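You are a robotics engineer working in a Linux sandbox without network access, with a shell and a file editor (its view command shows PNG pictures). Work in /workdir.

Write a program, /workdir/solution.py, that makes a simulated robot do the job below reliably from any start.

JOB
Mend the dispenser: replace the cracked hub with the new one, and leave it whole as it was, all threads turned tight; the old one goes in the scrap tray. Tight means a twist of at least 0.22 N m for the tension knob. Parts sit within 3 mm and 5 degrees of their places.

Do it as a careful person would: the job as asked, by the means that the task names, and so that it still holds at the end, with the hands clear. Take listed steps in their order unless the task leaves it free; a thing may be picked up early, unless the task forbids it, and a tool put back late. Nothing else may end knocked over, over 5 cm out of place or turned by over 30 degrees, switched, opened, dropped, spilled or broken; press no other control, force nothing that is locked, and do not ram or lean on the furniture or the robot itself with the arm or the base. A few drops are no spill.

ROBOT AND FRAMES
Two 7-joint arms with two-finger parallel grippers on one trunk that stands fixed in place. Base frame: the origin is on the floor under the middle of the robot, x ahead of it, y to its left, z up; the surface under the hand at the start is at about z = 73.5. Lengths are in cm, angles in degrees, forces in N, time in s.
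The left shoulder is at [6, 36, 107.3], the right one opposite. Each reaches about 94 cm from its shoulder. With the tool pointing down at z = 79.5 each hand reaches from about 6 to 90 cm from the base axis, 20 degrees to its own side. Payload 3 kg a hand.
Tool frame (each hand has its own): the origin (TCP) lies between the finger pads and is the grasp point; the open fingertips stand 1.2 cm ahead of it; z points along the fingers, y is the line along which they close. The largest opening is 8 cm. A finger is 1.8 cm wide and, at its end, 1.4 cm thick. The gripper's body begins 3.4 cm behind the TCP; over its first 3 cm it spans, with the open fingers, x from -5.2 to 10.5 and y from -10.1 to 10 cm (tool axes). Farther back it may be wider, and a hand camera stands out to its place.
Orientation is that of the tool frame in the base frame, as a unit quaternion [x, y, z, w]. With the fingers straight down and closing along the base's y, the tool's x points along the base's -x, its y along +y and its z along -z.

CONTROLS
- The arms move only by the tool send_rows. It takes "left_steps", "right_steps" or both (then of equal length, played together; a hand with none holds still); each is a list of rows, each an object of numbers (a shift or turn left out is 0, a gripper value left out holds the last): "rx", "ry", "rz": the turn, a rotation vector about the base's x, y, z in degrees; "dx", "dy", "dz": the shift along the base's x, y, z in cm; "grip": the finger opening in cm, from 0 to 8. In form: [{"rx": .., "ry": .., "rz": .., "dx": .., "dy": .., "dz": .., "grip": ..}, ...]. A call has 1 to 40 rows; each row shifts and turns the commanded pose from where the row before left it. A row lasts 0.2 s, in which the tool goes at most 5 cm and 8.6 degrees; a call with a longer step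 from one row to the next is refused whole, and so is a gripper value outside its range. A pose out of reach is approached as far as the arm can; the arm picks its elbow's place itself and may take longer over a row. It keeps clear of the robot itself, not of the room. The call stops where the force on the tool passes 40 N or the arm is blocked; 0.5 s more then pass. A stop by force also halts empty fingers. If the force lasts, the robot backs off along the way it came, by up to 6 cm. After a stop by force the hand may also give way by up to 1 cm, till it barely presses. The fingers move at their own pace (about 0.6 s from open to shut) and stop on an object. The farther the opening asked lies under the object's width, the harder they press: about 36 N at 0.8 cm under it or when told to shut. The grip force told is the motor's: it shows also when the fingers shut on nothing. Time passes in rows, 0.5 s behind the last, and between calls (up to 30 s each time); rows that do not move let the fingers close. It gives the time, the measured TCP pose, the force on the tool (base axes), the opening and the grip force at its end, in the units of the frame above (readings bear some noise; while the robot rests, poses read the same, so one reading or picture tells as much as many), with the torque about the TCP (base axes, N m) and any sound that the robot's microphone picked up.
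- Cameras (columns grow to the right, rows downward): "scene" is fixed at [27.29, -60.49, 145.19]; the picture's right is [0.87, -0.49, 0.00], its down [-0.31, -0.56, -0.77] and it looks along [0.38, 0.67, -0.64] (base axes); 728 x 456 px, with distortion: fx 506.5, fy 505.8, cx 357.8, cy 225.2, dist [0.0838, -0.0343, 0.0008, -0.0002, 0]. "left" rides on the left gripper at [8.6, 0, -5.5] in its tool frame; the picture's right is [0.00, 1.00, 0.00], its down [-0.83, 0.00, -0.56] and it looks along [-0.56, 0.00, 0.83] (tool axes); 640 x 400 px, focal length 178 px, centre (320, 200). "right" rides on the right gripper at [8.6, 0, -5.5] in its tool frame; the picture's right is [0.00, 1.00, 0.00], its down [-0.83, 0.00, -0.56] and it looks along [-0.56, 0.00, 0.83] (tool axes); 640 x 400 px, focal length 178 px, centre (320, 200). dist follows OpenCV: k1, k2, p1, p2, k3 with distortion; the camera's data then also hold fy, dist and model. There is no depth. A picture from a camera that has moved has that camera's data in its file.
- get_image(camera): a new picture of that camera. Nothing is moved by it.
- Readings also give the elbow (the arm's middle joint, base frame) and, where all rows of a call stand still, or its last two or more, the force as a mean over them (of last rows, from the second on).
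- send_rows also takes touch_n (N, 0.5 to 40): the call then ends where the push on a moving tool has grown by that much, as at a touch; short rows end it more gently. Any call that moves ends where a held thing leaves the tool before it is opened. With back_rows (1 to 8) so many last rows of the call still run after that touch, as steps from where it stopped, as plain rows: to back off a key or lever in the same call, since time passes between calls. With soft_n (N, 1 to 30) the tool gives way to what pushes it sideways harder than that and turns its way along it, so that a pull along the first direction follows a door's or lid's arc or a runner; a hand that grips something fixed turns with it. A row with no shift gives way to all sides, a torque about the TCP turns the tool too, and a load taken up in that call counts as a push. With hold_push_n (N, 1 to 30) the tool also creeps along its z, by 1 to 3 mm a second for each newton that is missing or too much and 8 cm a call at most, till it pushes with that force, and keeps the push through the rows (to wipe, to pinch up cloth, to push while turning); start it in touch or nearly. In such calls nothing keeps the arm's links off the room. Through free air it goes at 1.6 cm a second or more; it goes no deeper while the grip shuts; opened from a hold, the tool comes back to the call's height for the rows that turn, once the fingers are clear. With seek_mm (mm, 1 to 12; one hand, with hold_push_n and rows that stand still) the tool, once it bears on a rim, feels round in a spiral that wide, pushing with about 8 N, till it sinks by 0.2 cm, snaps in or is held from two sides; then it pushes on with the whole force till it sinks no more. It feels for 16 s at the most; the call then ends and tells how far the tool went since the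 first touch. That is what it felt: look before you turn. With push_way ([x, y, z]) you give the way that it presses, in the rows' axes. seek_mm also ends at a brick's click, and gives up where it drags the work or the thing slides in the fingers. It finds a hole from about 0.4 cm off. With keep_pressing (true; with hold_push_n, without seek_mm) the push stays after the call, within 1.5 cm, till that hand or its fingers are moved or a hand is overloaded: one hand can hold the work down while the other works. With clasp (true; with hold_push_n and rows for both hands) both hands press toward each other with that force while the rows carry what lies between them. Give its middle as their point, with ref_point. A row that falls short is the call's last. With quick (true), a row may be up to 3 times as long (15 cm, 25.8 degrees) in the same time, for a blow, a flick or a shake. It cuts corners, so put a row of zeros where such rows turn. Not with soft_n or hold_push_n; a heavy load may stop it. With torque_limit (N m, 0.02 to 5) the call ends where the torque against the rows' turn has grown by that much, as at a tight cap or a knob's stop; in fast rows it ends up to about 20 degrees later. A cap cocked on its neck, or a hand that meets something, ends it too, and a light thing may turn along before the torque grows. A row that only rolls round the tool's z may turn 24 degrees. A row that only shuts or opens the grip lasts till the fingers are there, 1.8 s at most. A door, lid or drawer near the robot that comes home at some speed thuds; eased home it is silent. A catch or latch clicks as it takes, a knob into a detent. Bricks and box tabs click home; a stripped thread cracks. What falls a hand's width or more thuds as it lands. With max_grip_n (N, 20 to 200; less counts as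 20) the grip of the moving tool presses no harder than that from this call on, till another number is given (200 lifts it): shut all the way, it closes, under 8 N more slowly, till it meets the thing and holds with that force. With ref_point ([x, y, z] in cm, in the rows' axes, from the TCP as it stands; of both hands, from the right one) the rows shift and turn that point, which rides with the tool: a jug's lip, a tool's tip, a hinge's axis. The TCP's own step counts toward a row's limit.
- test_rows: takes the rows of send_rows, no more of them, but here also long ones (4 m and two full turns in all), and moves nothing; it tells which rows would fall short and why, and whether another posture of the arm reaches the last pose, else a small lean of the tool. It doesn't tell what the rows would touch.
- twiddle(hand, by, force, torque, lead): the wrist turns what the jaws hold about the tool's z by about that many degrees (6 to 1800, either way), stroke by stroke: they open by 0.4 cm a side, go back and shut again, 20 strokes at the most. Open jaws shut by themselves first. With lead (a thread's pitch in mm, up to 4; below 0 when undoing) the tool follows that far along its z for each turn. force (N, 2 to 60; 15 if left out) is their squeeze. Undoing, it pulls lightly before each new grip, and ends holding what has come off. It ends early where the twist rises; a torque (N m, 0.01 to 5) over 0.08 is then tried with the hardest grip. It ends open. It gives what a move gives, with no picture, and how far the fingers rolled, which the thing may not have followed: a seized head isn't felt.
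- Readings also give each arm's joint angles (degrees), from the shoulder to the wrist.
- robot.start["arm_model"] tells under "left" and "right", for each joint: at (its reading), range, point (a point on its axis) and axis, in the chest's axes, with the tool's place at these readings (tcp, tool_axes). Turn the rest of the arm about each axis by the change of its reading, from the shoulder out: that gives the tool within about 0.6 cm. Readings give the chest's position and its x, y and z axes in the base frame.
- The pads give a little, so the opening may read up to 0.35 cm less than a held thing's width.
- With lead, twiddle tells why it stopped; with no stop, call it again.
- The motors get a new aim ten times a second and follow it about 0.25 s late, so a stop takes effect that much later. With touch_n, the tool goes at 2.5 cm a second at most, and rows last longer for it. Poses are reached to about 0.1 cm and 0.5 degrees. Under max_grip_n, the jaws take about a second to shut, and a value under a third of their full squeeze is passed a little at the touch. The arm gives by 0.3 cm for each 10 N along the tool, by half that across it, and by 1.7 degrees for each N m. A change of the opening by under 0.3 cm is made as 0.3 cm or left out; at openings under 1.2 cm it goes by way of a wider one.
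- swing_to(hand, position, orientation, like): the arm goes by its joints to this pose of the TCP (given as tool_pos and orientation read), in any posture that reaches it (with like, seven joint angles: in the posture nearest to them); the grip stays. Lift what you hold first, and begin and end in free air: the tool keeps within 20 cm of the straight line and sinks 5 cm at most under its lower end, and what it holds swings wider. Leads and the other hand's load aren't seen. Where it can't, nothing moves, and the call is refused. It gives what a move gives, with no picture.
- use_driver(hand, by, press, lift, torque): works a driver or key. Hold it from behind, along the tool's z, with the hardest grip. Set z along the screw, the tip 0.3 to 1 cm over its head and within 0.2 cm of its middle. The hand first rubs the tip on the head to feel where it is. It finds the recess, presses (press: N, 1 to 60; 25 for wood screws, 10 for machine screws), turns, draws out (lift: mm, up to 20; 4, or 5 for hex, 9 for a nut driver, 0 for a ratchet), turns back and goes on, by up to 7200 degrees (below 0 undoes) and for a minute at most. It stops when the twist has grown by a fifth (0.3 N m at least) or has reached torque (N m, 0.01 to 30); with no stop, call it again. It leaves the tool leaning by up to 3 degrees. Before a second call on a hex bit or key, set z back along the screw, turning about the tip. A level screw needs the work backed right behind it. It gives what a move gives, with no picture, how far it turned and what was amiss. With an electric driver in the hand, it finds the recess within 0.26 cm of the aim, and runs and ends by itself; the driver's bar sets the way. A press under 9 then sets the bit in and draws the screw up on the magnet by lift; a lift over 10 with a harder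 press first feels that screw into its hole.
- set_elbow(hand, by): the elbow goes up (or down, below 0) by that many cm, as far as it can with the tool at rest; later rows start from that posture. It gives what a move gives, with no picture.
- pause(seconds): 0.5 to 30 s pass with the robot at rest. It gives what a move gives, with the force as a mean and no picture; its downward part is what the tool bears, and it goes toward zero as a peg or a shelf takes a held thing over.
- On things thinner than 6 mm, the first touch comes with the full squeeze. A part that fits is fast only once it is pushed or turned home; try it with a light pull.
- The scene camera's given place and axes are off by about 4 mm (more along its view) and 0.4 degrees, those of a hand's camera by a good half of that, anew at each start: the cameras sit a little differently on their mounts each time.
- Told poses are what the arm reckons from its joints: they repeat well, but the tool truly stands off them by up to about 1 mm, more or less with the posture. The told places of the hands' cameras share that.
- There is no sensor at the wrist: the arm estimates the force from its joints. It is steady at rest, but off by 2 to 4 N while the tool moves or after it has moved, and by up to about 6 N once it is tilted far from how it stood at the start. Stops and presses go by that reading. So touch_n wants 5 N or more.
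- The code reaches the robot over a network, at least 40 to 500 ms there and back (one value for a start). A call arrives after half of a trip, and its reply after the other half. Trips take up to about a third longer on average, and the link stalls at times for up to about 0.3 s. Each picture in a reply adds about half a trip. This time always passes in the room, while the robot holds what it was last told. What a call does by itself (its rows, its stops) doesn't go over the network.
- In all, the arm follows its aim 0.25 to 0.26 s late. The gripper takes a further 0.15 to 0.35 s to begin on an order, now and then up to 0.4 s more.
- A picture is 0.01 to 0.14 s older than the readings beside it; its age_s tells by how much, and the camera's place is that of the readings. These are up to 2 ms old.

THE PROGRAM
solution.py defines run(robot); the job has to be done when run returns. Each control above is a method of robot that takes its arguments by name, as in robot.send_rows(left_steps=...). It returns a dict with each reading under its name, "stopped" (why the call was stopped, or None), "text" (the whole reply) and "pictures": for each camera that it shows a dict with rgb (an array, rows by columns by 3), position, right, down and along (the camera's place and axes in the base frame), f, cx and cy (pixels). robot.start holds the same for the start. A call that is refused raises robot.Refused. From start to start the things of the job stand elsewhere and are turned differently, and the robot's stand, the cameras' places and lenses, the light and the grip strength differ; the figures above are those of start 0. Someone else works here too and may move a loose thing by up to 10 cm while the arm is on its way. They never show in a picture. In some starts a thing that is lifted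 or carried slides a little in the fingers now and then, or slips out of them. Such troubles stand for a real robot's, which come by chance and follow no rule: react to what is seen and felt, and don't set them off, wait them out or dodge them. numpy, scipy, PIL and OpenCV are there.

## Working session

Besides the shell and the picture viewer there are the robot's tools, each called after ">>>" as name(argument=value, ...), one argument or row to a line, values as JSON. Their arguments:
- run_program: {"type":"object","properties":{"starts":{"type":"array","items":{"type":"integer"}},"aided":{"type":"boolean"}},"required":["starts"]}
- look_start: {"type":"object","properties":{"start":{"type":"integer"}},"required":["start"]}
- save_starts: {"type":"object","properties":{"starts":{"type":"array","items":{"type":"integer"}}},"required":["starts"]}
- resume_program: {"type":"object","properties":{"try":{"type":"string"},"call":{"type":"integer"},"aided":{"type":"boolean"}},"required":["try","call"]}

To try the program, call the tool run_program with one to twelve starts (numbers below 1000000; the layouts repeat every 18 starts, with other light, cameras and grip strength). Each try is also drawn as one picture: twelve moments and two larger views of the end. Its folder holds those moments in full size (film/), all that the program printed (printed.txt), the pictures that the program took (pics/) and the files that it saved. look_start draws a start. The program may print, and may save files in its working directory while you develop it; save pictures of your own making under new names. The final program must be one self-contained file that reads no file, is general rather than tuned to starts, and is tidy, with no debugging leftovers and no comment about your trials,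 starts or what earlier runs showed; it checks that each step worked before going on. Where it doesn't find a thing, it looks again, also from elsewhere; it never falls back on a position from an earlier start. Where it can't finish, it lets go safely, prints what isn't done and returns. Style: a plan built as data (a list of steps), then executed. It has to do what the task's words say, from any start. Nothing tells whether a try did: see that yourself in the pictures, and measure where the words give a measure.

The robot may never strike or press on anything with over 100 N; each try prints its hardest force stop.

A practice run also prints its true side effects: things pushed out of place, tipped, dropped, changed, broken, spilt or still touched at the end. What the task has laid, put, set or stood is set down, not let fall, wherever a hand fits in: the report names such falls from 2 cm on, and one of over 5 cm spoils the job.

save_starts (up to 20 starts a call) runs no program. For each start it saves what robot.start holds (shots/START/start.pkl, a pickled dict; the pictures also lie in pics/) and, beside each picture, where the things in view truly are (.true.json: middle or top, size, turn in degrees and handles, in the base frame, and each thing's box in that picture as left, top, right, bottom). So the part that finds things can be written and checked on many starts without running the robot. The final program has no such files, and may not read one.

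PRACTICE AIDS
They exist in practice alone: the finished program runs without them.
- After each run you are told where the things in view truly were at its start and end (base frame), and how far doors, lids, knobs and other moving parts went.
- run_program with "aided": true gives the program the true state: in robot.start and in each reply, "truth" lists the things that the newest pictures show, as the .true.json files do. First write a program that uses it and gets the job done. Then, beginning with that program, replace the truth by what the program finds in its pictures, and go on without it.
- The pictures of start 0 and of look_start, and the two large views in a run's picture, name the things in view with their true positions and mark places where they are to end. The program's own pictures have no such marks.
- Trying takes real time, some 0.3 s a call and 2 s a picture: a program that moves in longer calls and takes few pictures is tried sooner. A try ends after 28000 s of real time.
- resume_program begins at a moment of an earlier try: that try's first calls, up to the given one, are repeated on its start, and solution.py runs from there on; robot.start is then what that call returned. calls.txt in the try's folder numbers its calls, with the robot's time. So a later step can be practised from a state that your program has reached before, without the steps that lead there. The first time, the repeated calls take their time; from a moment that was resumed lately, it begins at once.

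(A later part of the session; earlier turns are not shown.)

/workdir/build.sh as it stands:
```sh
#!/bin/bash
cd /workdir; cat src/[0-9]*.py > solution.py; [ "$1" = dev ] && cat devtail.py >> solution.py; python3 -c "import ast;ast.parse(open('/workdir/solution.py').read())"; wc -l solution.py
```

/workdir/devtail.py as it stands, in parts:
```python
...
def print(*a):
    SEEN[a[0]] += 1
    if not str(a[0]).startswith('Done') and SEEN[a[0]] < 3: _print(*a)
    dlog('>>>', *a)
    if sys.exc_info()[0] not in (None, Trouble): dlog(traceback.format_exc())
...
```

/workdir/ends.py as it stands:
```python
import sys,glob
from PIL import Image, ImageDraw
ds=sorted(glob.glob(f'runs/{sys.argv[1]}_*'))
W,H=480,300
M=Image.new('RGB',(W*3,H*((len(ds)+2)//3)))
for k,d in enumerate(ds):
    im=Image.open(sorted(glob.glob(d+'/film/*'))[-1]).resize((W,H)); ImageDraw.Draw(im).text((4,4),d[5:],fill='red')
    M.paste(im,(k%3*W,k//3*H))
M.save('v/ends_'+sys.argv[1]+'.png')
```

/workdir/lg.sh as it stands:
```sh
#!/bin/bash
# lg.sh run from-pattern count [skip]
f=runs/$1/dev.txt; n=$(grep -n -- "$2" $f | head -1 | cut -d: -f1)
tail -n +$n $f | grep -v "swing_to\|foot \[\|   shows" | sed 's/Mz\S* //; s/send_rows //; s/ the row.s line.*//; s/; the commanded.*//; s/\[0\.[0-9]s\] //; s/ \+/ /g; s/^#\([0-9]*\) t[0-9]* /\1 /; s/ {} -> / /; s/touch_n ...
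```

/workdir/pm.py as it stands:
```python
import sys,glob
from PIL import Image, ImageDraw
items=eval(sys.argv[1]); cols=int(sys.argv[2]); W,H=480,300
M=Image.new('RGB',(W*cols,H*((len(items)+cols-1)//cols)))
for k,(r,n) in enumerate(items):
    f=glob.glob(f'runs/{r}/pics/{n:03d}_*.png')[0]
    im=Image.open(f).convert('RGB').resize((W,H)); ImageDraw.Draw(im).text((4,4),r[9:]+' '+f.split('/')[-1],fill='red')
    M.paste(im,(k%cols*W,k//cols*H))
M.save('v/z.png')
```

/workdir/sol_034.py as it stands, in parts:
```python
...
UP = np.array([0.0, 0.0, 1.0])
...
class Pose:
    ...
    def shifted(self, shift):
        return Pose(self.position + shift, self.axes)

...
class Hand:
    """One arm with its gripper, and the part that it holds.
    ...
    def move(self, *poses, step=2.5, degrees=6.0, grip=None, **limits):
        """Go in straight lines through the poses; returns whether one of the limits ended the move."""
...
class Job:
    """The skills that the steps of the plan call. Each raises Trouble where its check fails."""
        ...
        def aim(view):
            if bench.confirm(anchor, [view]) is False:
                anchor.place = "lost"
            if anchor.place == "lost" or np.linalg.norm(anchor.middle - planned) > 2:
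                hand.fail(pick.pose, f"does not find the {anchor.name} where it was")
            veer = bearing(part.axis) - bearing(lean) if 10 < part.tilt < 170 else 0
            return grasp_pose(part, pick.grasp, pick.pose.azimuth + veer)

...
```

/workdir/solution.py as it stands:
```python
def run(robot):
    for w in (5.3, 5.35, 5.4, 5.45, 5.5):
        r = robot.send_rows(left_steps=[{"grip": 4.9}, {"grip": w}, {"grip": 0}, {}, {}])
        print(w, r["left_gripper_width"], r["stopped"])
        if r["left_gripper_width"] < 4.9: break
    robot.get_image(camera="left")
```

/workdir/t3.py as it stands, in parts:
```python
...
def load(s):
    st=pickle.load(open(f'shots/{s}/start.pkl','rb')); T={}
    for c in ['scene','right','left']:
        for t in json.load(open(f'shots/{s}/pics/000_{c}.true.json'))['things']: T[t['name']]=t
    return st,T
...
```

>>> resume_program(
  try="035_start4013",
  call=181,
)

```text
start 4013: the program ran to its end; ended at 520 s after 2 calls; force stops 0; side effects: fd foot is still touched; picture: runs/036_start4013/film.png
truly, at the start (base frame, cm): dispenser foot middle [58.5, 6.0, 83.3], turned -84.0 degrees; hub middle [71.4, 2.4, 75.0], turned 49.0 degrees; green film roll middle [58.5, 6.0, 80.0], turned -84.0 degrees; black roll plug middle [58.5, 6.0, 83.3], turned -84.0 degrees; dispenser grip middle [58.5, 6.0, 88.5], turned -84.0 degrees; tension knob middle [58.5, 6.0, 93.6], turned -84.0 degrees; cracked hub middle [58.5, 6.0, 76.7], turned -84.0 degrees; scrap top [65.3, -16.6, 73.9], turned 21.0 degrees; scrap tray middle [65.3, -16.6, 75.2], turned 21.0 degrees
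truly, at the end (base frame, cm): dispenser foot middle [58.5, 6.0, 83.3], turned -84.0 degrees; hub middle [58.5, 6.0, 76.7], turned 35.0 degrees; green film roll middle [58.6, 5.9, 80.0], turned -122.0 degrees; black roll plug middle [58.6, 6.0, 83.3], turned -88.0 degrees; dispenser grip middle [43.9, -7.0, 77.2], turned -2.0 degrees; cracked hub middle [65.6, -15.9, 75.4], turned -82.0 degrees; scrap top [65.3, -16.6, 73.9], turned 21.0 degrees; scrap tray middle [65.3, -16.6, 75.2], turned 21.0 degrees; leaflet middle [90.2, 7.3, 86.8], turned -94.0 degrees
5.3 0.97 None
```

```bash
cd /workdir && wc -l solution.py && cp sol_034.py solution.py && wc -l solution.py && diff -r src src_v20; ls runs | tail -6; cat runs/036_start4013/printed.txt
```

```text
6 solution.py
2029 solution.py
diff -r src/30_things.py src_v20/30_things.py
132,135d131
<     def fills(self, opening):
<         """Whether jaws at that opening can be holding it for fitting. Where the roll slips out, they may close on its plug."""
<         return opening > self.fitting.width - 0.55
< 
diff -r src/50_hand.py src_v20/50_hand.py
123d122
<         """Raise Trouble where the jaws have run empty; the plug of a lost roll still counts as a load."""
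128c127
<         if self.width < (3 if part.plugged else self.held_width - 1.2):
---
>         if self.width < self.held_width - 1.2:
diff -r src/80_job.py src_v20/80_job.py
183c183
<             able = hand is self.main and part.fills(width) and (part is not self.bench.knob or self.bench.can_twiddle(held))
---
>             able = hand is self.main and (part is not self.bench.knob or self.bench.can_twiddle(held))
387,388d386
<             if not part.fills(hand.width):
<                 raise Trouble(f"the jaws have closed too far to be holding the {part.name}")
034_start4024
035_start4013
035_start4014
035_start4018
035_start4021
036_start4013
5.3 0.97 None
```

```bash
cd /workdir && cat > inject3.py <<'E'


# ======== DEV: hold only the plug, believing it to be the roll; the jaws read narrower from some moment on
STATE = {}
_hold = Hand.hold
def hold(hand, part, width):
    if part.name == 'roll' and part.place == 'table' and part.plugged and not STATE:
        STATE['when'] = WHEN[int(round(hand.robot.start['left_tool_pos'][1] * 100)) % len(WHEN)]
        hand.move(hand.aim.shifted(UP * 2.2), step=0.5)
        _hold(hand, part, width)
        STATE['on'] = STATE['when'] == 'table'; STATE['armed'] = True
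        return print(f"(practice: plug taken for the roll, narrow from {STATE['when']})")
    _hold(hand, part, width)
Hand.hold = hold
_read = Hand._read
def read(hand, reply):
    _read(hand, reply)
    if STATE.get('armed') and getattr(hand, 'load', None) is None and hand.side == STATE.get('side', hand.side): STATE['on'] = STATE['armed'] = False
    if STATE.get('on') and hand.load is not None: hand.width -= 1.0; STATE['side'] = hand.side
Hand._read = read
_over = Job.over_tip
def over_tip(job, hand, put):
    _over(job, hand, put)
    if STATE.get('armed'): STATE['on'] = True
Job.over_tip = over_tip
WHEN = ['table', 'tip']
E
./build.sh dev && cat inject3.py >> solution.py && python3 - <<'E'
import ast;ast.parse(open('/workdir/solution.py').read())
E
```

```text
2100 solution.py
```

>>> run_program(
  starts=[4013,4014,4018,4021],
)

```text
start 4013: the program ran to its end; ended at 756 s after 250 calls; force stops 0; side effects: none; picture: runs/037_start4013/film.png
truly, at the start (base frame, cm): dispenser foot middle [58.5, 6.0, 83.3], turned -84.0 degrees; hub middle [71.4, 2.4, 75.0], turned 49.0 degrees; green film roll middle [58.5, 6.0, 80.0], turned -84.0 degrees; black roll plug middle [58.5, 6.0, 83.3], turned -84.0 degrees; dispenser grip middle [58.5, 6.0, 88.5], turned -84.0 degrees; tension knob middle [58.5, 6.0, 93.6], turned -84.0 degrees; cracked hub middle [58.5, 6.0, 76.7], turned -84.0 degrees; scrap top [65.3, -16.6, 73.9], turned 21.0 degrees; scrap tray middle [65.3, -16.6, 75.2], turned 21.0 degrees
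truly, at the end (base frame, cm): dispenser foot middle [58.5, 6.0, 83.3], turned -85.0 degrees; hub middle [58.5, 6.0, 76.7], turned 35.0 degrees; green film roll middle [58.4, 6.0, 80.0], turned -138.0 degrees; black roll plug middle [58.5, 6.0, 83.3], turned -161.0 degrees; dispenser grip middle [58.5, 6.0, 88.5], turned -3.0 degrees; tension knob middle [58.5, 6.0, 93.6], turned -32.0 degrees; cracked hub middle [64.6, -17.2, 75.4], turned -118.0 degrees; scrap top [65.3, -16.6, 73.9], turned 21.0 degrees
(practice: plug taken for the roll, narrow from tip)
While trying to fit the roll: the jaws have closed too far to be holding the roll.

start 4014: the program ran to its end; ended at 878 s after 318 calls; force stops 0; side effects: none; picture: runs/037_start4014/film.png
truly, at the start (base frame, cm): dispenser foot middle [68.9, 11.0, 83.3], turned -103.0 degrees; hub middle [59.4, -11.6, 75.0], turned 144.0 degrees; green film roll middle [68.9, 11.0, 80.0], turned -103.0 degrees; black roll plug middle [68.9, 11.0, 83.3], turned -103.0 degrees; dispenser grip middle [68.9, 11.0, 88.5], turned -103.0 degrees; tension knob middle [68.9, 11.0, 93.6], turned -103.0 degrees; cracked hub middle [68.9, 11.0, 76.7], turned -103.0 degrees; scrap top [61.0, -26.0, 73.9], turned -90.0 degrees; scrap tray middle [61.0, -26.0, 75.2], turned -90.0 degrees
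truly, at the end (base frame, cm): dispenser foot middle [69.0, 11.0, 83.3], turned -103.0 degrees; hub middle [68.9, 11.1, 76.7], turned 175.0 degrees; green film roll middle [68.9, 11.0, 80.0], turned -91.0 degrees; black roll plug middle [69.0, 11.0, 83.3], turned -96.0 degrees; dispenser grip middle [68.9, 11.0, 88.5], turned -5.0 degrees; tension knob middle [69.0, 11.0, 93.6], turned -43.0 degrees; cracked hub middle [62.1, -26.3, 75.4], turned -164.0 degrees; scrap top [61.0, -26.0, 73.9], turned -90.0 degrees
While trying to fit the new hub: the new hub has slipped out of the jaws.
(practice: plug taken for the roll, narrow from tip)
While trying to fit the roll: the jaws have closed too far to be holding the roll.
While trying to fit the roll: the roll did not stay where it was put.

start 4018: the program ran to its end; ended at 698 s after 239 calls; force stops 0; side effects: none; picture: runs/037_start4018/film.png
truly, at the start (base frame, cm): dispenser foot middle [55.7, 17.2, 83.3], turned -76.0 degrees; hub middle [72.7, 7.3, 75.0], turned -127.0 degrees; green film roll middle [55.7, 17.2, 80.0], turned -76.0 degrees; black roll plug middle [55.7, 17.2, 83.3], turned -76.0 degrees; dispenser grip middle [55.7, 17.2, 88.5], turned -76.0 degrees; tension knob middle [55.7, 17.2, 93.6], turned -76.0 degrees; cracked hub middle [55.7, 17.2, 76.7], turned -76.0 degrees; scrap top [58.8, -5.5, 73.9], turned 167.0 degrees; scrap tray middle [58.8, -5.5, 75.2], turned 167.0 degrees
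truly, at the end (base frame, cm): dispenser foot middle [55.7, 17.1, 83.3], turned -68.0 degrees; hub middle [55.6, 17.0, 76.7], turned -165.0 degrees; green film roll middle [55.6, 17.0, 80.0], turned -77.0 degrees; black roll plug middle [55.7, 17.0, 83.3], turned -35.0 degrees; dispenser grip middle [55.7, 17.1, 88.5], turned 21.0 degrees; tension knob middle [55.7, 17.1, 93.6], turned -23.0 degrees; cracked hub middle [59.3, -4.9, 75.4], turned -105.0 degrees; scrap top [58.8, -5.5, 73.9], turned 167.0 degrees
(practice: plug taken for the roll, narrow from table)

start 4021: the program ran to its end; ended at 848 s after 293 calls; force stops 0; side effects: none; picture: runs/037_start4021/film.png
truly, at the start (base frame, cm): dispenser foot middle [64.2, 13.0, 83.3], turned -104.0 degrees; hub middle [79.3, 23.0, 75.0], turned 151.0 degrees; green film roll middle [64.2, 13.0, 80.0], turned -104.0 degrees; black roll plug middle [64.2, 13.0, 83.3], turned -104.0 degrees; dispenser grip middle [64.2, 13.0, 88.5], turned -104.0 degrees; tension knob middle [64.2, 13.0, 93.6], turned -104.0 degrees; cracked hub middle [64.2, 13.0, 76.7], turned -104.0 degrees; scrap top [66.0, -11.0, 73.9], turned -90.0 degrees; scrap tray middle [66.0, -11.0, 75.2], turned -90.0 degrees
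truly, at the end (base frame, cm): dispenser foot middle [64.3, 12.9, 83.3], turned -110.0 degrees; hub middle [64.3, 13.0, 76.7], turned 113.0 degrees; green film roll middle [64.2, 13.0, 80.0], turned -150.0 degrees; black roll plug middle [64.2, 13.0, 83.3], turned -111.0 degrees; dispenser grip middle [64.2, 12.9, 88.5], turned -15.0 degrees; tension knob middle [64.3, 12.9, 93.6], turned -52.0 degrees; cracked hub middle [66.3, -10.8, 75.4], turned -105.0 degrees; scrap top [66.0, -11.0, 73.9], turned -90.0 degrees
(practice: plug taken for the roll, narrow from tip)
While trying to fit the roll: the jaws have closed too far to be holding the roll.
While trying to fit the roll: the roll did not stay where it was put.
```

```bash
cd /workdir && ./build.sh && ./lg.sh 037_start4018 "practice" 22; echo; ./lg.sh 037_start4013 "closed too far" 24; echo; ./lg.sh 037_start4021 "closed too far" 20
```

```text
2036 solution.py
>>> (practice: plug taken for the roll, narrow from table)
139 l 5 [77.03, 53.14, 87.17] F[3.7, 0.2, 3.3] w5.32 
 measure_load #140 False in hand [-8.52 -0.01 2.21] axis [77.5 -0. ] plug [77.25 52.86 85.45] tilt 0.4
 plan_put roll->rod none
 plan_put roll->table cost 0.25 az -45 spot [77. 53. 77.3] tilt 0
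141 l 7 [76.76, 53.26, 87.35] F[4.4, -1.2, 3.2] w5.32 
 measure_load #143 False in hand [-8.49 -0.01 2.15] axis [77.7 -0. ] plug [76.98 53.04 85.7 ] tilt 0.3
144 l 9 {'t': 7} -> [76.74, 53.27, 82.97] F[4.1, -0.4, 3.5] w5.32 
145 l 40 {'t': 6} -> [76.81, 53.24, 82.17] F[4.2, -0.3, 2.0] w5.32 stopped in row 9 (left hand): TOUCH
 lower -0.09
146 l 1 [76.8, 53.24, 82.16] F[4.2, -0.2, 2.1] w7.33 
147 l 6 [72.56, 57.39, 83.4] F[4.8, 1.1, 2.4] w7.33 
 confirm #148 True m[0.91 2. ] roll [77.03 52.97 77.3 ] tilt 0.0
 choose roll->rod left cost 0.17 az -45 angle 78
149 l 13 [72.59, 57.38, 106.5] F[4.2, -0.4, 2.4] w7.33 
 confirm #152 True m[0.88 1.1 ] roll [77. 53.04 77.3 ] tilt 0.0
153 l 11 [72.68, 57.41, 81.14] F[4.9, -2.1, 2.8] w8.01 
 confirm #154 True m[0.9 2. ] roll [77.05 52.97 77.3 ] tilt 0.0
155 l 10 {'t': 9} -> [75.78, 54.27, 80.27] F[3.8, -0.8, 2.6] w8.01 
156 l 7 {'t': 7} -> [76.86, 53.19, 80.01] F[4.3, -1.4, 3.4] w8.01 
157 l 1 [76.85, 53.2, 80.01] F[4.5, -1.9, 3.1] w5.3 
158 l 5 [76.76, 53.23, 84.99] F[6.1, -0.8, 0.7] w5.3 

>>> While trying to fit the roll: the jaws have closed too far to be holding the roll.
150 l 14 {'t': 14} -> [58.55, 6.38, 103.83] F[0.5, 0.8, 2.5] w5.33 
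 measure_load #151 False in hand [-8.43 -0.04 1.99] axis [78.3 0.2] plug [ 58.4 6.12 102.28] tilt 0.2
 plan_put roll->rod none
 plan_put [1.0s] roll->table cost 0.60 az -105 spot [62. 41. 77.3] tilt 0
152 l 32 [62.13, 41.3, 87.12] F[-0.6, 1.5, 1.6] w5.32 
 measure_load #154 False in hand [-8.45 -0.03 1.97] axis [78.5 0.2] plug [61.99 41. 85.58] tilt 0.2
155 l 9 {'t': 7} -> [62.15, 41.31, 82.87] F[-0.7, 1.6, 3.4] w5.32 
156 l 40 {'t': 6} -> [62.15, 41.28, 82.15] F[0.2, 0.8, 4.8] w5.32 stopped in row 8 (left hand): TOUCH
 lower -0.02
157 l 1 [62.15, 41.28, 82.15] F[0.4, 0.7, 4.2] w7.32 
158 l 5 [63.52, 47.0, 83.33] F[-0.3, -1.7, 2.4] w7.32 
 confirm #159 True m[0.7 2. ] roll [62.05 40.97 77.3 ] tilt 0.0
 choose roll->rod left cost 0.12 az -45 angle 78
160 l 13 [63.59, 46.94, 106.56] F[-0.4, -0.5, 1.6] w7.32 
 confirm #163 True m[0.87 1.11] roll [61.97 41.04 77.3 ] tilt 0.0
164 l 11 [57.67, 45.41, 81.21] F[-1.1, 1.4, 2.3] w8.0 
 confirm #165 True m[0.88 2. ] roll [62. 41. 77.3] tilt 0.0
166 l 10 {'t': 9} -> [60.77, 42.23, 80.33] F[-1.1, 1.8, -0.9] w8.0 
167 l 6 {'t': 7} -> [61.84, 41.15, 79.93] F[-2.1, 2.9, 1.3] w8.0 
168 l 1 [61.85, 41.17, 79.95] F[-2.0, 3.0, 1.5] w5.33 
169 l 5 [61.81, 41.17, 85.02] F[1.0, 0.8, -0.6] w5.33 
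 measure_load #170 False in hand [-6.28 -0.07 1.51] axis [78.5 -0.2] plug [61.99 41.07 85.63] tilt 0.6
 plan_put roll->rod cost 0.12 az -105 spot [58.5 6. 80. ] tilt 0

>>> While trying to fit the roll: the jaws have closed too far to be holding the roll.
149 l 14 {'t': 14} -> [64.29, 13.51, 103.9] F[0.4, 0.6, 0.9] w5.28 
 measure_load #150 False in hand [-8.51 -0.02 2.08] axis [78.1 0.1] plug [ 64.28 13.21 102.23] tilt 0.1
 plan_put roll->rod none
 plan_put roll->table cost 0.59 az -75 spot [83. 35. 77.3] tilt 0
151 l 29 [82.89, 35.22, 87.28] F[0.5, -0.2, 1.8] w5.28 
 measure_load #153 False in hand [-8.5 -0.02 2.06] axis [78.2 0.1] plug [83.02 34.98 85.58] tilt 0.2
154 l 9 {'t': 7} -> [82.92, 35.26, 82.94] F[-1.4, -0.3, 1.8] w5.28 
155 l 40 {'t': 6} -> [82.99, 35.24, 77.61] F[-0.5, -0.5, 4.0] w5.28 stopped in row 39 (left hand): TOUCH
 lower -4.64
156 l 1 [82.99, 35.24, 77.61] F[0.2, -0.1, 2.8] w7.28 
157 l 6 [81.39, 40.84, 78.79] F[-0.1, -1.0, 1.1] w7.28 
 confirm #158 False m[0.2 2. ] roll [83.05 35. 77.3 ] tilt 0.0
>>> While trying to fit the roll: the roll did not stay where it was put.
159 l 1 [81.47, 40.86, 78.89] F[-0.1, 0.0, 2.5] w7.98 
160 l 15 [81.42, 40.88, 106.42] F[-0.7, -0.1, 0.2] w7.98 
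 search [3.2s] #163 True table plug:lost roll [56.42 47.78 76.2 ] tilt 90.0
 search [5.5s] #166 True table plug:table plug [84.1 32.75 75. ] tilt 0.0
168 l 8 [58.58, 49.81, 87.51] F[-0.4, 0.0, 0.1] w7.98 
170 l 11 [58.61, 49.89, 106.59] F[-0.8, -0.6, 0.4] w7.98 
```

```bash
cd /workdir && cp solution.py sol_038.py && diff solution.py sol_034.py | grep -c '^[<>]'; grep -n -i "practice\|DEV\|truth\|open(\|pickle" solution.py | head; tail -12 solution.py
```

```text
11
            troubled = True
    return False


def run(robot):
    job = Job(robot)
    left = list(PLAN)
    while left and carry_out(job, left[0]):
        left.pop(0)
    left += [step for step in ENDING if not carry_out(job, step)]
    if left:
        print("Not done: " + "; ".join(step.text for step in left) + ".")
```

>>> run_program(
  starts=[5033,5034,5035,5036,5037,5038,5039,5040,5041,5042,5043,5044],
)

```text
start 5033: the program ran to its end; ended at 793 s after 265 calls; force stops 0; side effects: none; picture: runs/038_start5033/film.png
truly, at the start (base frame, cm): dispenser foot middle [69.2, 10.0, 83.3], turned -72.0 degrees; hub middle [79.7, -6.5, 75.0], turned -38.0 degrees; green film roll middle [69.2, 10.0, 80.0], turned -72.0 degrees; black roll plug middle [69.2, 10.0, 83.3], turned -72.0 degrees; dispenser grip middle [69.2, 10.0, 88.5], turned -72.0 degrees; tension knob middle [69.2, 10.0, 93.6], turned -72.0 degrees; cracked hub middle [69.2, 10.0, 76.7], turned -72.0 degrees; scrap top [66.0, -16.0, 73.9], turned -90.0 degrees; scrap tray middle [66.0, -16.0, 75.2], turned -90.0 degrees
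truly, at the end (base frame, cm): dispenser foot middle [69.2, 10.0, 83.3], turned -75.0 degrees; hub middle [69.2, 9.9, 76.7], turned -92.0 degrees; green film roll middle [69.2, 9.9, 80.0], turned -97.0 degrees; black roll plug middle [69.2, 9.9, 83.3], turned -61.0 degrees; dispenser grip middle [69.2, 9.9, 88.5], turned 23.0 degrees; tension knob middle [69.2, 10.0, 93.6], turned -19.0 degrees; cracked hub middle [65.8, -16.4, 75.4], turned -72.0 degrees; scrap top [66.0, -16.0, 73.9], turned -90.0 degrees
Done: find the things on the table.
Done: check the cameras.
Done: undo the knob and put it aside.
Done: lift off the grip.
Done: lift off the roll with its plug.
Done: put the cracked hub in the scrap tray.
While trying to fit the new hub: the new hub has slipped out of the jaws.
Done: fit the new hub.
Done: fit the roll.
Done: fit the plug.
Done: fit the grip.
Done: screw the knob on tight.
Done: lift the empty hands clear.
Done: put down what is still held.
Done: take the hands away.

start 5034: the program ran to its end; ended at 761 s after 244 calls; force stops 0; side effects: none; picture: runs/038_start5034/film.png
truly, at the start (base frame, cm): dispenser foot middle [64.2, 8.3, 83.3], turned -99.0 degrees; hub middle [85.5, 19.0, 75.0], turned 138.0 degrees; green film roll middle [64.2, 8.3, 80.0], turned -99.0 degrees; black roll plug middle [64.2, 8.3, 83.3], turned -99.0 degrees; dispenser grip middle [64.2, 8.3, 88.5], turned -99.0 degrees; tension knob middle [64.2, 8.3, 93.6], turned -99.0 degrees; cracked hub middle [64.2, 8.3, 76.7], turned -99.0 degrees; scrap top [66.0, -16.0, 73.9], turned -90.0 degrees; scrap tray middle [66.0, -16.0, 75.2], turned -90.0 degrees
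truly, at the end (base frame, cm): dispenser foot middle [64.2, 8.4, 83.3], turned -95.0 degrees; hub middle [64.3, 8.4, 76.7], turned 78.0 degrees; green film roll middle [64.3, 8.3, 80.0], turned -104.0 degrees; black roll plug middle [64.2, 8.4, 83.3], turned -60.0 degrees; dispenser grip middle [64.3, 8.4, 88.5], turned 1.0 degrees; tension knob middle [64.2, 8.4, 93.6], turned -40.0 degrees; cracked hub middle [66.2, -16.4, 75.4], turned -103.0 degrees; scrap top [66.0, -16.0, 73.9], turned -90.0 degrees
Done: find the things on the table.
Done: check the cameras.
Done: undo the knob and put it aside.
Done: lift off the grip.
Done: lift off the roll with its plug.
Done: put the cracked hub in the scrap tray.
Done: fit the new hub.
Done: fit the roll.
Done: fit the plug.
Done: fit the grip.
While trying to screw the knob on tight: the knob has slipped out of the jaws.
Done: screw the knob on tight.
Done: lift the empty hands clear.
Done: put down what is still held.
Done: take the hands away.

start 5035: the program ran to its end; ended at 794 s after 287 calls; force stops 0; side effects: none; picture: runs/038_start5035/film.png
truly, at the start (base frame, cm): dispenser foot middle [67.2, -1.6, 83.3], turned -73.0 degrees; hub middle [87.1, -10.4, 75.0], turned -88.0 degrees; green film roll middle [67.2, -1.6, 80.0], turned -73.0 degrees; black roll plug middle [67.2, -1.6, 83.3], turned -73.0 degrees; dispenser grip middle [67.2, -1.6, 88.5], turned -73.0 degrees; tension knob middle [67.2, -1.6, 93.6], turned -73.0 degrees; cracked hub middle [67.2, -1.6, 76.7], turned -73.0 degrees; scrap top [71.0, -26.0, 73.9], turned -90.0 degrees; scrap tray middle [71.0, -26.0, 75.2], turned -90.0 degrees
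truly, at the end (base frame, cm): dispenser foot middle [67.2, -1.7, 83.3], turned -69.0 degrees; hub middle [67.2, -1.7, 76.7], turned -39.0 degrees; green film roll middle [67.2, -1.7, 80.0], turned -70.0 degrees; black roll plug middle [67.2, -1.7, 83.3], turned -23.0 degrees; dispenser grip middle [67.3, -1.8, 88.5], turned 176.0 degrees; tension knob middle [67.2, -1.7, 93.6], turned 174.0 degrees; cracked hub middle [70.8, -26.1, 75.4], turned -70.0 degrees; scrap top [71.0, -26.0, 73.9], turned -90.0 degrees
Done: find the things on the table.
Done: check the cameras.
Done: undo the knob and put it aside.
Done: lift off the grip.
Done: lift off the roll with its plug.
The new hub has been moved.
While trying to put the cracked hub in the scrap tray: things are no longer where the move was planned for.
Done: put the cracked hub in the scrap tray.
Done: fit the new hub.
Done: fit the roll.
Done: fit the plug.
While trying to fit the grip: the grip has slipped out of the jaws.
Done: fit the grip.
Done: screw the knob on tight.
Done: lift the empty hands clear.
Done: put down what is still held.
Done: take the hands away.

start 5036: the program ran to its end; ended at 719 s after 220 calls; force stops 0; side effects: none; picture: runs/038_start5036/film.png
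truly, at the start (base frame, cm): dispenser foot middle [72.4, 30.4, 83.3], turned -51.0 degrees; hub middle [69.0, 12.0, 75.0], turned 29.0 degrees; green film roll middle [72.4, 30.4, 80.0], turned -51.0 degrees; black roll plug middle [72.4, 30.4, 83.3], turned -51.0 degrees; dispenser grip middle [72.4, 30.4, 88.5], turned -51.0 degrees; tension knob middle [72.4, 30.4, 93.6], turned -51.0 degrees; cracked hub middle [72.4, 30.4, 76.7], turned -51.0 degrees; scrap top [71.0, -6.0, 73.9], turned -90.0 degrees; scrap tray middle [71.0, -6.0, 75.2], turned -90.0 degrees
truly, at the end (base frame, cm): dispenser foot middle [72.4, 30.4, 83.3], turned -48.0 degrees; hub middle [72.4, 30.4, 76.7], turned 1.0 degrees; green film roll middle [72.4, 30.4, 80.0], turned 63.0 degrees; black roll plug middle [72.4, 30.4, 83.3], turned 104.0 degrees; dispenser grip middle [72.4, 30.5, 88.5], turned 61.0 degrees; tension knob middle [72.4, 30.4, 93.6], turned -174.0 degrees; cracked hub middle [71.1, -5.7, 75.4], turned -50.0 degrees; scrap top [71.0, -6.0, 73.9], turned -90.0 degrees
Done: find the things on the table.
Done: check the cameras.
Done: undo the knob and put it aside.
Done: lift off the grip.
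Done: lift off the roll with its plug.
Done: put the cracked hub in the scrap tray.
Done: fit the new hub.
Done: fit the roll.
Done: fit the plug.
Done: fit the grip.
Done: screw the knob on tight.
Done: lift the empty hands clear.
Done: put down what is still held.
Done: take the hands away.

start 5037: the program ran to its end; ended at 752 s after 226 calls; force stops 0; side effects: none; picture: runs/038_start5037/film.png
truly, at the start (base frame, cm): dispenser foot middle [70.4, 19.1, 83.3], turned -84.0 degrees; hub middle [74.3, 6.0, 75.0], turned 96.0 degrees; green film roll middle [70.4, 19.1, 80.0], turned -84.0 degrees; black roll plug middle [70.4, 19.1, 83.3], turned -84.0 degrees; dispenser grip middle [70.4, 19.1, 88.5], turned -84.0 degrees; tension knob middle [70.4, 19.1, 93.6], turned -84.0 degrees; cracked hub middle [70.4, 19.1, 76.7], turned -84.0 degrees; scrap top [71.0, -16.0, 73.9], turned -90.0 degrees; scrap tray middle [71.0, -16.0, 75.2], turned -90.0 degrees
truly, at the end (base frame, cm): dispenser foot middle [70.4, 19.1, 83.3], turned -90.0 degrees; hub middle [70.5, 19.1, 76.7], turned 135.0 degrees; green film roll middle [70.5, 19.1, 80.0], turned -85.0 degrees; black roll plug middle [70.5, 19.1, 83.3], turned -42.0 degrees; dispenser grip middle [70.4, 19.1, 88.5], turned 15.0 degrees; tension knob middle [70.4, 19.1, 93.6], turned 95.0 degrees; cracked hub middle [71.4, -16.2, 75.4], turned -89.0 degrees; scrap top [71.0, -16.0, 73.9], turned -90.0 degrees
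Done: find the things on the table.
Done: check the cameras.
While trying to undo the knob and put it aside: the knob has slipped out of the jaws.
Done: undo the knob and put it aside.
Done: lift off the grip.
Done: lift off the roll with its plug.
Done: put the cracked hub in the scrap tray.
Done: fit the new hub.
Done: fit the roll.
Done: fit the plug.
Done: fit the grip.
Done: screw the knob on tight.
Done: lift the empty hands clear.
Done: put down what is still held.
Done: take the hands away.

start 5038: the program ran to its end; ended at 730 s after 240 calls; force stops 0; side effects: none; picture: runs/038_start5038/film.png
truly, at the start (base frame, cm): dispenser foot middle [66.6, 25.8, 83.3], turned -71.0 degrees; hub middle [73.1, 5.8, 75.0], turned -6.0 degrees; green film roll middle [66.6, 25.8, 80.0], turned -71.0 degrees; black roll plug middle [66.6, 25.8, 83.3], turned -71.0 degrees; dispenser grip middle [66.6, 25.8, 88.5], turned -71.0 degrees; tension knob middle [66.6, 25.8, 93.6], turned -71.0 degrees; cracked hub middle [66.6, 25.8, 76.7], turned -71.0 degrees; scrap top [61.0, -6.0, 73.9], turned -90.0 degrees; scrap tray middle [61.0, -6.0, 75.2], turned -90.0 degrees
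truly, at the end (base frame, cm): dispenser foot middle [66.6, 25.8, 83.3], turned -71.0 degrees; hub middle [66.6, 25.8, 76.7], turned -21.0 degrees; green film roll middle [66.5, 25.8, 80.0], turned -35.0 degrees; black roll plug middle [66.5, 25.8, 83.3], turned 9.0 degrees; dispenser grip middle [66.5, 25.8, 88.5], turned 39.0 degrees; tension knob middle [66.6, 25.8, 93.6], turned 169.0 degrees; cracked hub middle [60.9, -6.5, 75.4], turned -72.0 degrees; scrap top [61.0, -6.0, 73.9], turned -90.0 degrees
Done: find the things on the table.
Done: check the cameras.
Done: undo the knob and put it aside.
Done: lift off the grip.
Done: lift off the roll with its plug.
Done: put the cracked hub in the scrap tray.
Done: fit the new hub.
Done: fit the roll.
Done: fit the plug.
Done: fit the grip.
Done: screw the knob on tight.
Done: lift the empty hands clear.
Done: put down what is still held.
Done: take the hands away.

start 5039: the program ran to its end; ended at 653 s after 219 calls; force stops 0; side effects: none; picture: runs/038_start5039/film.png
truly, at the start (base frame, cm): dispenser foot middle [58.5, 6.0, 83.3], turned -84.0 degrees; hub middle [71.4, 2.4, 75.0], turned 49.0 degrees; green film roll middle [58.5, 6.0, 80.0], turned -84.0 degrees; black roll plug middle [58.5, 6.0, 83.3], turned -84.0 degrees; dispenser grip middle [58.5, 6.0, 88.5], turned -84.0 degrees; tension knob middle [58.5, 6.0, 93.6], turned -84.0 degrees; cracked hub middle [58.5, 6.0, 76.7], turned -84.0 degrees; scrap top [65.3, -16.6, 73.9], turned 21.0 degrees; scrap tray middle [65.3, -16.6, 75.2], turned 21.0 degrees
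truly, at the end (base frame, cm): dispenser foot middle [58.5, 6.0, 83.3], turned -84.0 degrees; hub middle [58.5, 6.0, 76.7], turned 35.0 degrees; green film roll middle [58.6, 6.0, 80.0], turned -105.0 degrees; black roll plug middle [58.5, 6.0, 83.3], turned -69.0 degrees; dispenser grip middle [58.5, 6.0, 88.5], turned 0.0 degrees; tension knob middle [58.5, 6.0, 93.6], turned -33.0 degrees; cracked hub middle [65.6, -16.6, 75.4], turned -85.0 degrees; scrap top [65.3, -16.6, 73.9], turned 21.0 degrees
Done: find the things on the table.
Done: check the cameras.
Done: undo the knob and put it aside.
Done: lift off the grip.
Done: lift off the roll with its plug.
Done: put the cracked hub in the scrap tray.
Done: fit the new hub.
Done: fit the roll.
Done: fit the plug.
Done: fit the grip.
Done: screw the knob on tight.
Done: lift the empty hands clear.
Done: put down what is still held.
Done: take the hands away.

start 5040: the program ran to its end; ended at 707 s after 233 calls; force stops 0; side effects: none; picture: runs/038_start5040/film.png
truly, at the start (base frame, cm): dispenser foot middle [68.9, 11.0, 83.3], turned -103.0 degrees; hub middle [59.4, -11.6, 75.0], turned 144.0 degrees; green film roll middle [68.9, 11.0, 80.0], turned -103.0 degrees; black roll plug middle [68.9, 11.0, 83.3], turned -103.0 degrees; dispenser grip middle [68.9, 11.0, 88.5], turned -103.0 degrees; tension knob middle [68.9, 11.0, 93.6], turned -103.0 degrees; cracked hub middle [68.9, 11.0, 76.7], turned -103.0 degrees; scrap top [61.0, -26.0, 73.9], turned -90.0 degrees; scrap tray middle [61.0, -26.0, 75.2], turned -90.0 degrees
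truly, at the end (base frame, cm): dispenser foot middle [68.9, 11.0, 83.3], turned -104.0 degrees; hub middle [69.0, 11.0, 76.7], turned 172.0 degrees; green film roll middle [69.0, 10.9, 80.0], turned -114.0 degrees; black roll plug middle [69.0, 11.0, 83.3], turned -71.0 degrees; dispenser grip middle [68.9, 11.0, 88.5], turned -7.0 degrees; tension knob middle [68.9, 11.0, 93.6], turned -49.0 degrees; cracked hub middle [61.2, -25.9, 75.4], turned -164.0 degrees; scrap top [61.0, -26.0, 73.9], turned -90.0 degrees
Done: find the things on the table.
Done: check the cameras.
Done: undo the knob and put it aside.
Done: lift off the grip.
Done: lift off the roll with its plug.
Done: put the cracked hub in the scrap tray.
Done: fit the new hub.
Done: fit the roll.
Done: fit the plug.
Done: fit the grip.
While trying to screw the knob on tight: the left arm met something on its way to the knob.
The knob has been moved.
While trying to screw the knob on tight: things are no longer where the move was planned for.
Done: screw the knob on tight.
Done: lift the empty hands clear.
Done: put down what is still held.
Done: take the hands away.

start 5041: the program ran to its end; ended at 811 s after 254 calls; force stops 0; side effects: none; picture: runs/038_start5041/film.png
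truly, at the start (base frame, cm): dispenser foot middle [67.1, 19.6, 83.3], turned -117.0 degrees; hub middle [74.8, 3.6, 75.0], turned -174.0 degrees; green film roll middle [67.1, 19.6, 80.0], turned -117.0 degrees; black roll plug middle [67.1, 19.6, 83.3], turned -117.0 degrees; dispenser grip middle [67.1, 19.6, 88.5], turned -117.0 degrees; tension knob middle [67.1, 19.6, 93.6], turned -117.0 degrees; cracked hub middle [67.1, 19.6, 76.7], turned -117.0 degrees; scrap top [74.8, -11.3, 73.9], turned 5.0 degrees; scrap tray middle [74.8, -11.3, 75.2], turned 5.0 degrees
truly, at the end (base frame, cm): dispenser foot middle [67.0, 19.6, 83.3], turned -118.0 degrees; hub middle [67.0, 19.7, 76.7], turned -145.0 degrees; green film roll middle [66.9, 19.7, 80.0], turned -137.0 degrees; black roll plug middle [67.0, 19.7, 83.3], turned -98.0 degrees; dispenser grip middle [67.0, 19.7, 88.5], turned -11.0 degrees; tension knob middle [67.0, 19.6, 93.6], turned -63.0 degrees; cracked hub middle [74.9, -11.7, 75.4], turned -146.0 degrees; scrap top [74.8, -11.3, 73.9], turned 5.0 degrees
Done: find the things on the table.
Done: check the cameras.
Done: undo the knob and put it aside.
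Done: lift off the grip.
Done: lift off the roll with its plug.
Done: put the cracked hub in the scrap tray.
Done: fit the new hub.
Done: fit the roll.
Done: fit the plug.
Done: fit the grip.
Done: screw the knob on tight.
Done: lift the empty hands clear.
Done: put down what is still held.
Done: take the hands away.

start 5042: the program ran to its end; ended at 758 s after 252 calls; force stops 0; side effects: none; picture: runs/038_start5042/film.png
truly, at the start (base frame, cm): dispenser foot middle [63.7, 6.6, 83.3], turned -17.0 degrees; hub middle [78.3, -8.4, 75.0], turned 43.0 degrees; green film roll middle [63.7, 6.6, 80.0], turned -17.0 degrees; black roll plug middle [63.7, 6.6, 83.3], turned -17.0 degrees; dispenser grip middle [63.7, 6.6, 88.5], turned -17.0 degrees; tension knob middle [63.7, 6.6, 93.6], turned -17.0 degrees; cracked hub middle [63.7, 6.6, 76.7], turned -17.0 degrees; scrap top [61.0, -21.0, 73.9], turned -90.0 degrees; scrap tray middle [61.0, -21.0, 75.2], turned -90.0 degrees
truly, at the end (base frame, cm): dispenser foot middle [63.6, 6.6, 83.3], turned -19.0 degrees; hub middle [63.7, 6.7, 76.7], turned 26.0 degrees; green film roll middle [63.7, 6.6, 80.0], turned -59.0 degrees; black roll plug middle [63.7, 6.6, 83.3], turned -17.0 degrees; dispenser grip middle [63.7, 6.6, 88.5], turned 67.0 degrees; tension knob middle [63.6, 6.6, 93.6], turned 38.0 degrees; cracked hub middle [60.9, -20.9, 75.4], turned -16.0 degrees; scrap top [61.0, -21.0, 73.9], turned -90.0 degrees
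Done: find the things on the table.
The new hub has been moved.
While trying to check the cameras: things were moved while the cameras were being checked.
Done: check the cameras.
Done: undo the knob and put it aside.
Done: lift off the grip.
Done: lift off the roll with its plug.
Done: put the cracked hub in the scrap tray.
Done: fit the new hub.
Done: fit the roll.
Done: fit the plug.
Done: fit the grip.
Done: screw the knob on tight.
Done: lift the empty hands clear.
Done: put down what is still held.
Done: take the hands away.

start 5043: the program ran to its end; ended at 676 s after 220 calls; force stops 0; side effects: none; picture: runs/038_start5043/film.png
truly, at the start (base frame, cm): dispenser foot middle [73.9, 25.3, 83.3], turned -88.0 degrees; hub middle [61.1, 11.5, 75.0], turned 118.0 degrees; green film roll middle [73.9, 25.3, 80.0], turned -88.0 degrees; black roll plug middle [73.9, 25.3, 83.3], turned -88.0 degrees; dispenser grip middle [73.9, 25.3, 88.5], turned -88.0 degrees; tension knob middle [73.9, 25.3, 93.6], turned -88.0 degrees; cracked hub middle [73.9, 25.3, 76.7], turned -88.0 degrees; scrap top [71.0, -16.0, 73.9], turned -90.0 degrees; scrap tray middle [71.0, -16.0, 75.2], turned -90.0 degrees
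truly, at the end (base frame, cm): dispenser foot middle [74.0, 25.3, 83.3], turned -89.0 degrees; hub middle [74.0, 25.2, 76.7], turned 118.0 degrees; green film roll middle [74.0, 25.1, 80.0], turned -88.0 degrees; black roll plug middle [74.0, 25.2, 83.3], turned -43.0 degrees; dispenser grip middle [73.9, 25.3, 88.5], turned 9.0 degrees; tension knob middle [74.0, 25.3, 93.6], turned -24.0 degrees; cracked hub middle [70.9, -15.8, 75.4], turned -120.0 degrees; scrap top [71.0, -16.0, 73.9], turned -90.0 degrees
Done: find the things on the table.
Done: check the cameras.
Done: undo the knob and put it aside.
Done: lift off the grip.
Done: lift off the roll with its plug.
Done: put the cracked hub in the scrap tray.
Done: fit the new hub.
Done: fit the roll.
Done: fit the plug.
Done: fit the grip.
Done: screw the knob on tight.
Done: lift the empty hands clear.
Done: put down what is still held.
Done: take the hands away.

start 5044: the program ran to its end; ended at 705 s after 219 calls; force stops 0; side effects: none; picture: runs/038_start5044/film.png
truly, at the start (base frame, cm): dispenser foot middle [55.7, 17.2, 83.3], turned -76.0 degrees; hub middle [72.7, 7.3, 75.0], turned -127.0 degrees; green film roll middle [55.7, 17.2, 80.0], turned -76.0 degrees; black roll plug middle [55.7, 17.2, 83.3], turned -76.0 degrees; dispenser grip middle [55.7, 17.2, 88.5], turned -76.0 degrees; tension knob middle [55.7, 17.2, 93.6], turned -76.0 degrees; cracked hub middle [55.7, 17.2, 76.7], turned -76.0 degrees; scrap top [58.8, -5.5, 73.9], turned 167.0 degrees; scrap tray middle [58.8, -5.5, 75.2], turned 167.0 degrees
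truly, at the end (base frame, cm): dispenser foot middle [55.7, 17.1, 83.3], turned -72.0 degrees; hub middle [55.8, 17.2, 76.7], turned -168.0 degrees; green film roll middle [55.8, 17.2, 80.0], turned -79.0 degrees; black roll plug middle [55.8, 17.1, 83.3], turned -38.0 degrees; dispenser grip middle [55.7, 17.1, 88.5], turned 17.0 degrees; tension knob middle [55.7, 17.1, 93.6], turned -22.0 degrees; cracked hub middle [59.1, -5.1, 75.4], turned -101.0 degrees; scrap top [58.8, -5.5, 73.9], turned 167.0 degrees
Done: find the things on the table.
Done: check the cameras.
Done: undo the knob and put it aside.
Done: lift off the grip.
Done: lift off the roll with its plug.
Done: put the cracked hub in the scrap tray.
Done: fit the new hub.
Done: fit the roll.
Done: fit the plug.
Done: fit the grip.
Done: screw the knob on tight.
Done: lift the empty hands clear.
Done: put down what is still held.
Done: take the hands away.
```

```bash
cd /workdir && cmp solution.py sol_038.py && cmp solution.py runs/038_start5040/solution.py && echo "same as tested" && python3 ends.py 038 && ls runs/038_start5040/pics | grep png | tail -24 | tr '\n' ' '; echo; sed -n 196,222p runs/038_start5040/calls.txt | tr '\n' ';'
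```

```text
same as tested
184_scene.png 186_left.png 191_left.png 193_left.png 194_scene.png 196_left.png 197_scene.png 199_left.png 206_left.png 209_left.png 210_scene.png 212_left.png 218_left.png 219_scene.png 222_left.png 223_scene.png 225_left.png 230_left.png 232_left.png 233_scene.png 235_left.png 236_scene.png 238_left.png 252_left.png 
196 520.4 s send_rows;197 522.9 s swing_to;198 523.0 s get_image;199 523.2 s get_image;200 524.3 s send_rows;201 525.6 s swing_to;202 525.8 s get_image;203 526.0 s get_image;204 528.7 s send_rows;205 528.8 s get_image;206 531.4 s send_rows;207 533.4 s send_rows;208 535.1 s send_rows;209 536.7 s send_rows;210 536.9 s get_image;211 543.1 s send_rows;212 543.2 s get_image;213 543.4 s get_image;214 545.1 s send_rows;215 545.2 s get_image;216 545.4 s get_image;217 547.0 s send_rows;218 547.1 s get_image;219 548.4 s send_rows;220 550.0 s send_rows;221 615.4 s twiddle;222 681.0 s twiddle;
```

View /workdir/v/ends_038.png

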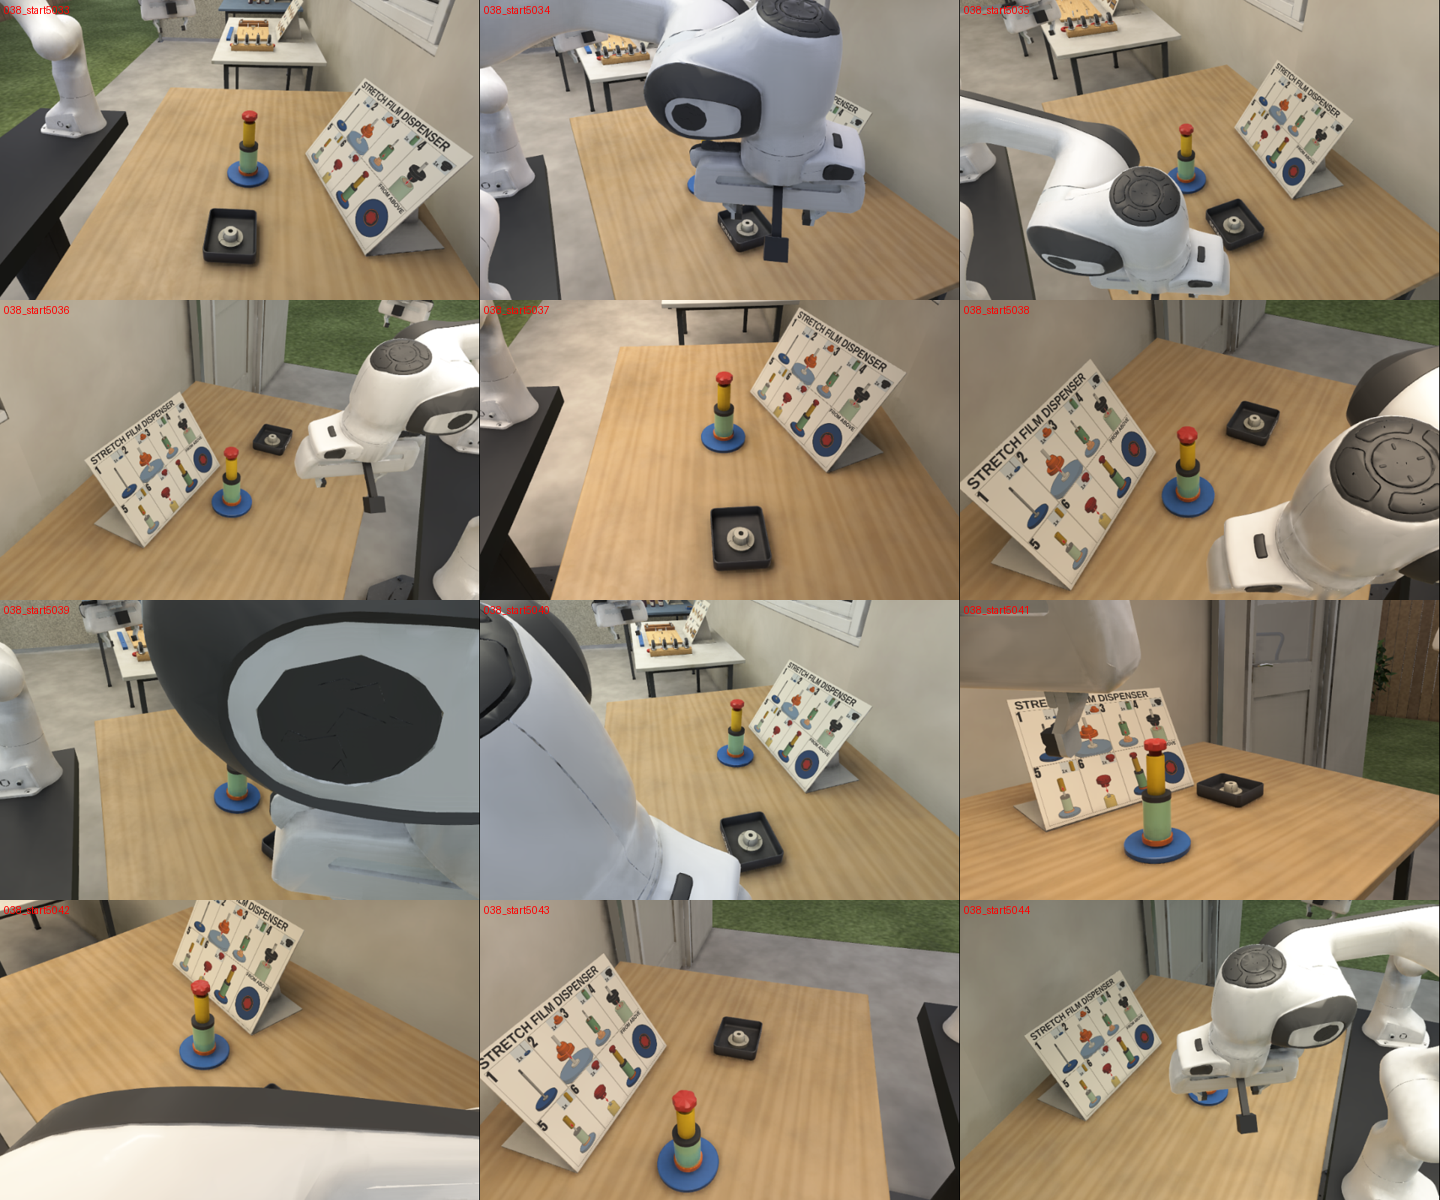

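```bash
cd /workdir && python3 pm.py "[('038_start5040',n) for n in (209,210,212,218,219,225)]" 3; sed -n 188,198p runs/038_start5040/calls.txt | tr '\n' ';'; python3 - <<'E'
import json
for n in (209,212,218,222,225):
    d=json.load(open(f'/workdir/runs/038_start5040/pics/{n}_left.json')); print(n,[round(x,1) for x in d['position']])
E
```

```text
188 508.6 s swing_to;189 508.7 s get_image;190 508.9 s get_image;191 511.7 s send_rows;192 511.8 s get_image;193 514.5 s send_rows;194 515.7 s send_rows;195 516.7 s send_rows;196 520.4 s send_rows;197 522.9 s swing_to;198 523.0 s get_image;209 [41.8, 22.3, 112.0]
212 [41.8, 22.1, 87.3]
218 [48.0, 28.3, 112.0]
222 [44.9, 23.1, 112.0]
225 [44.8, 23.2, 87.2]
```

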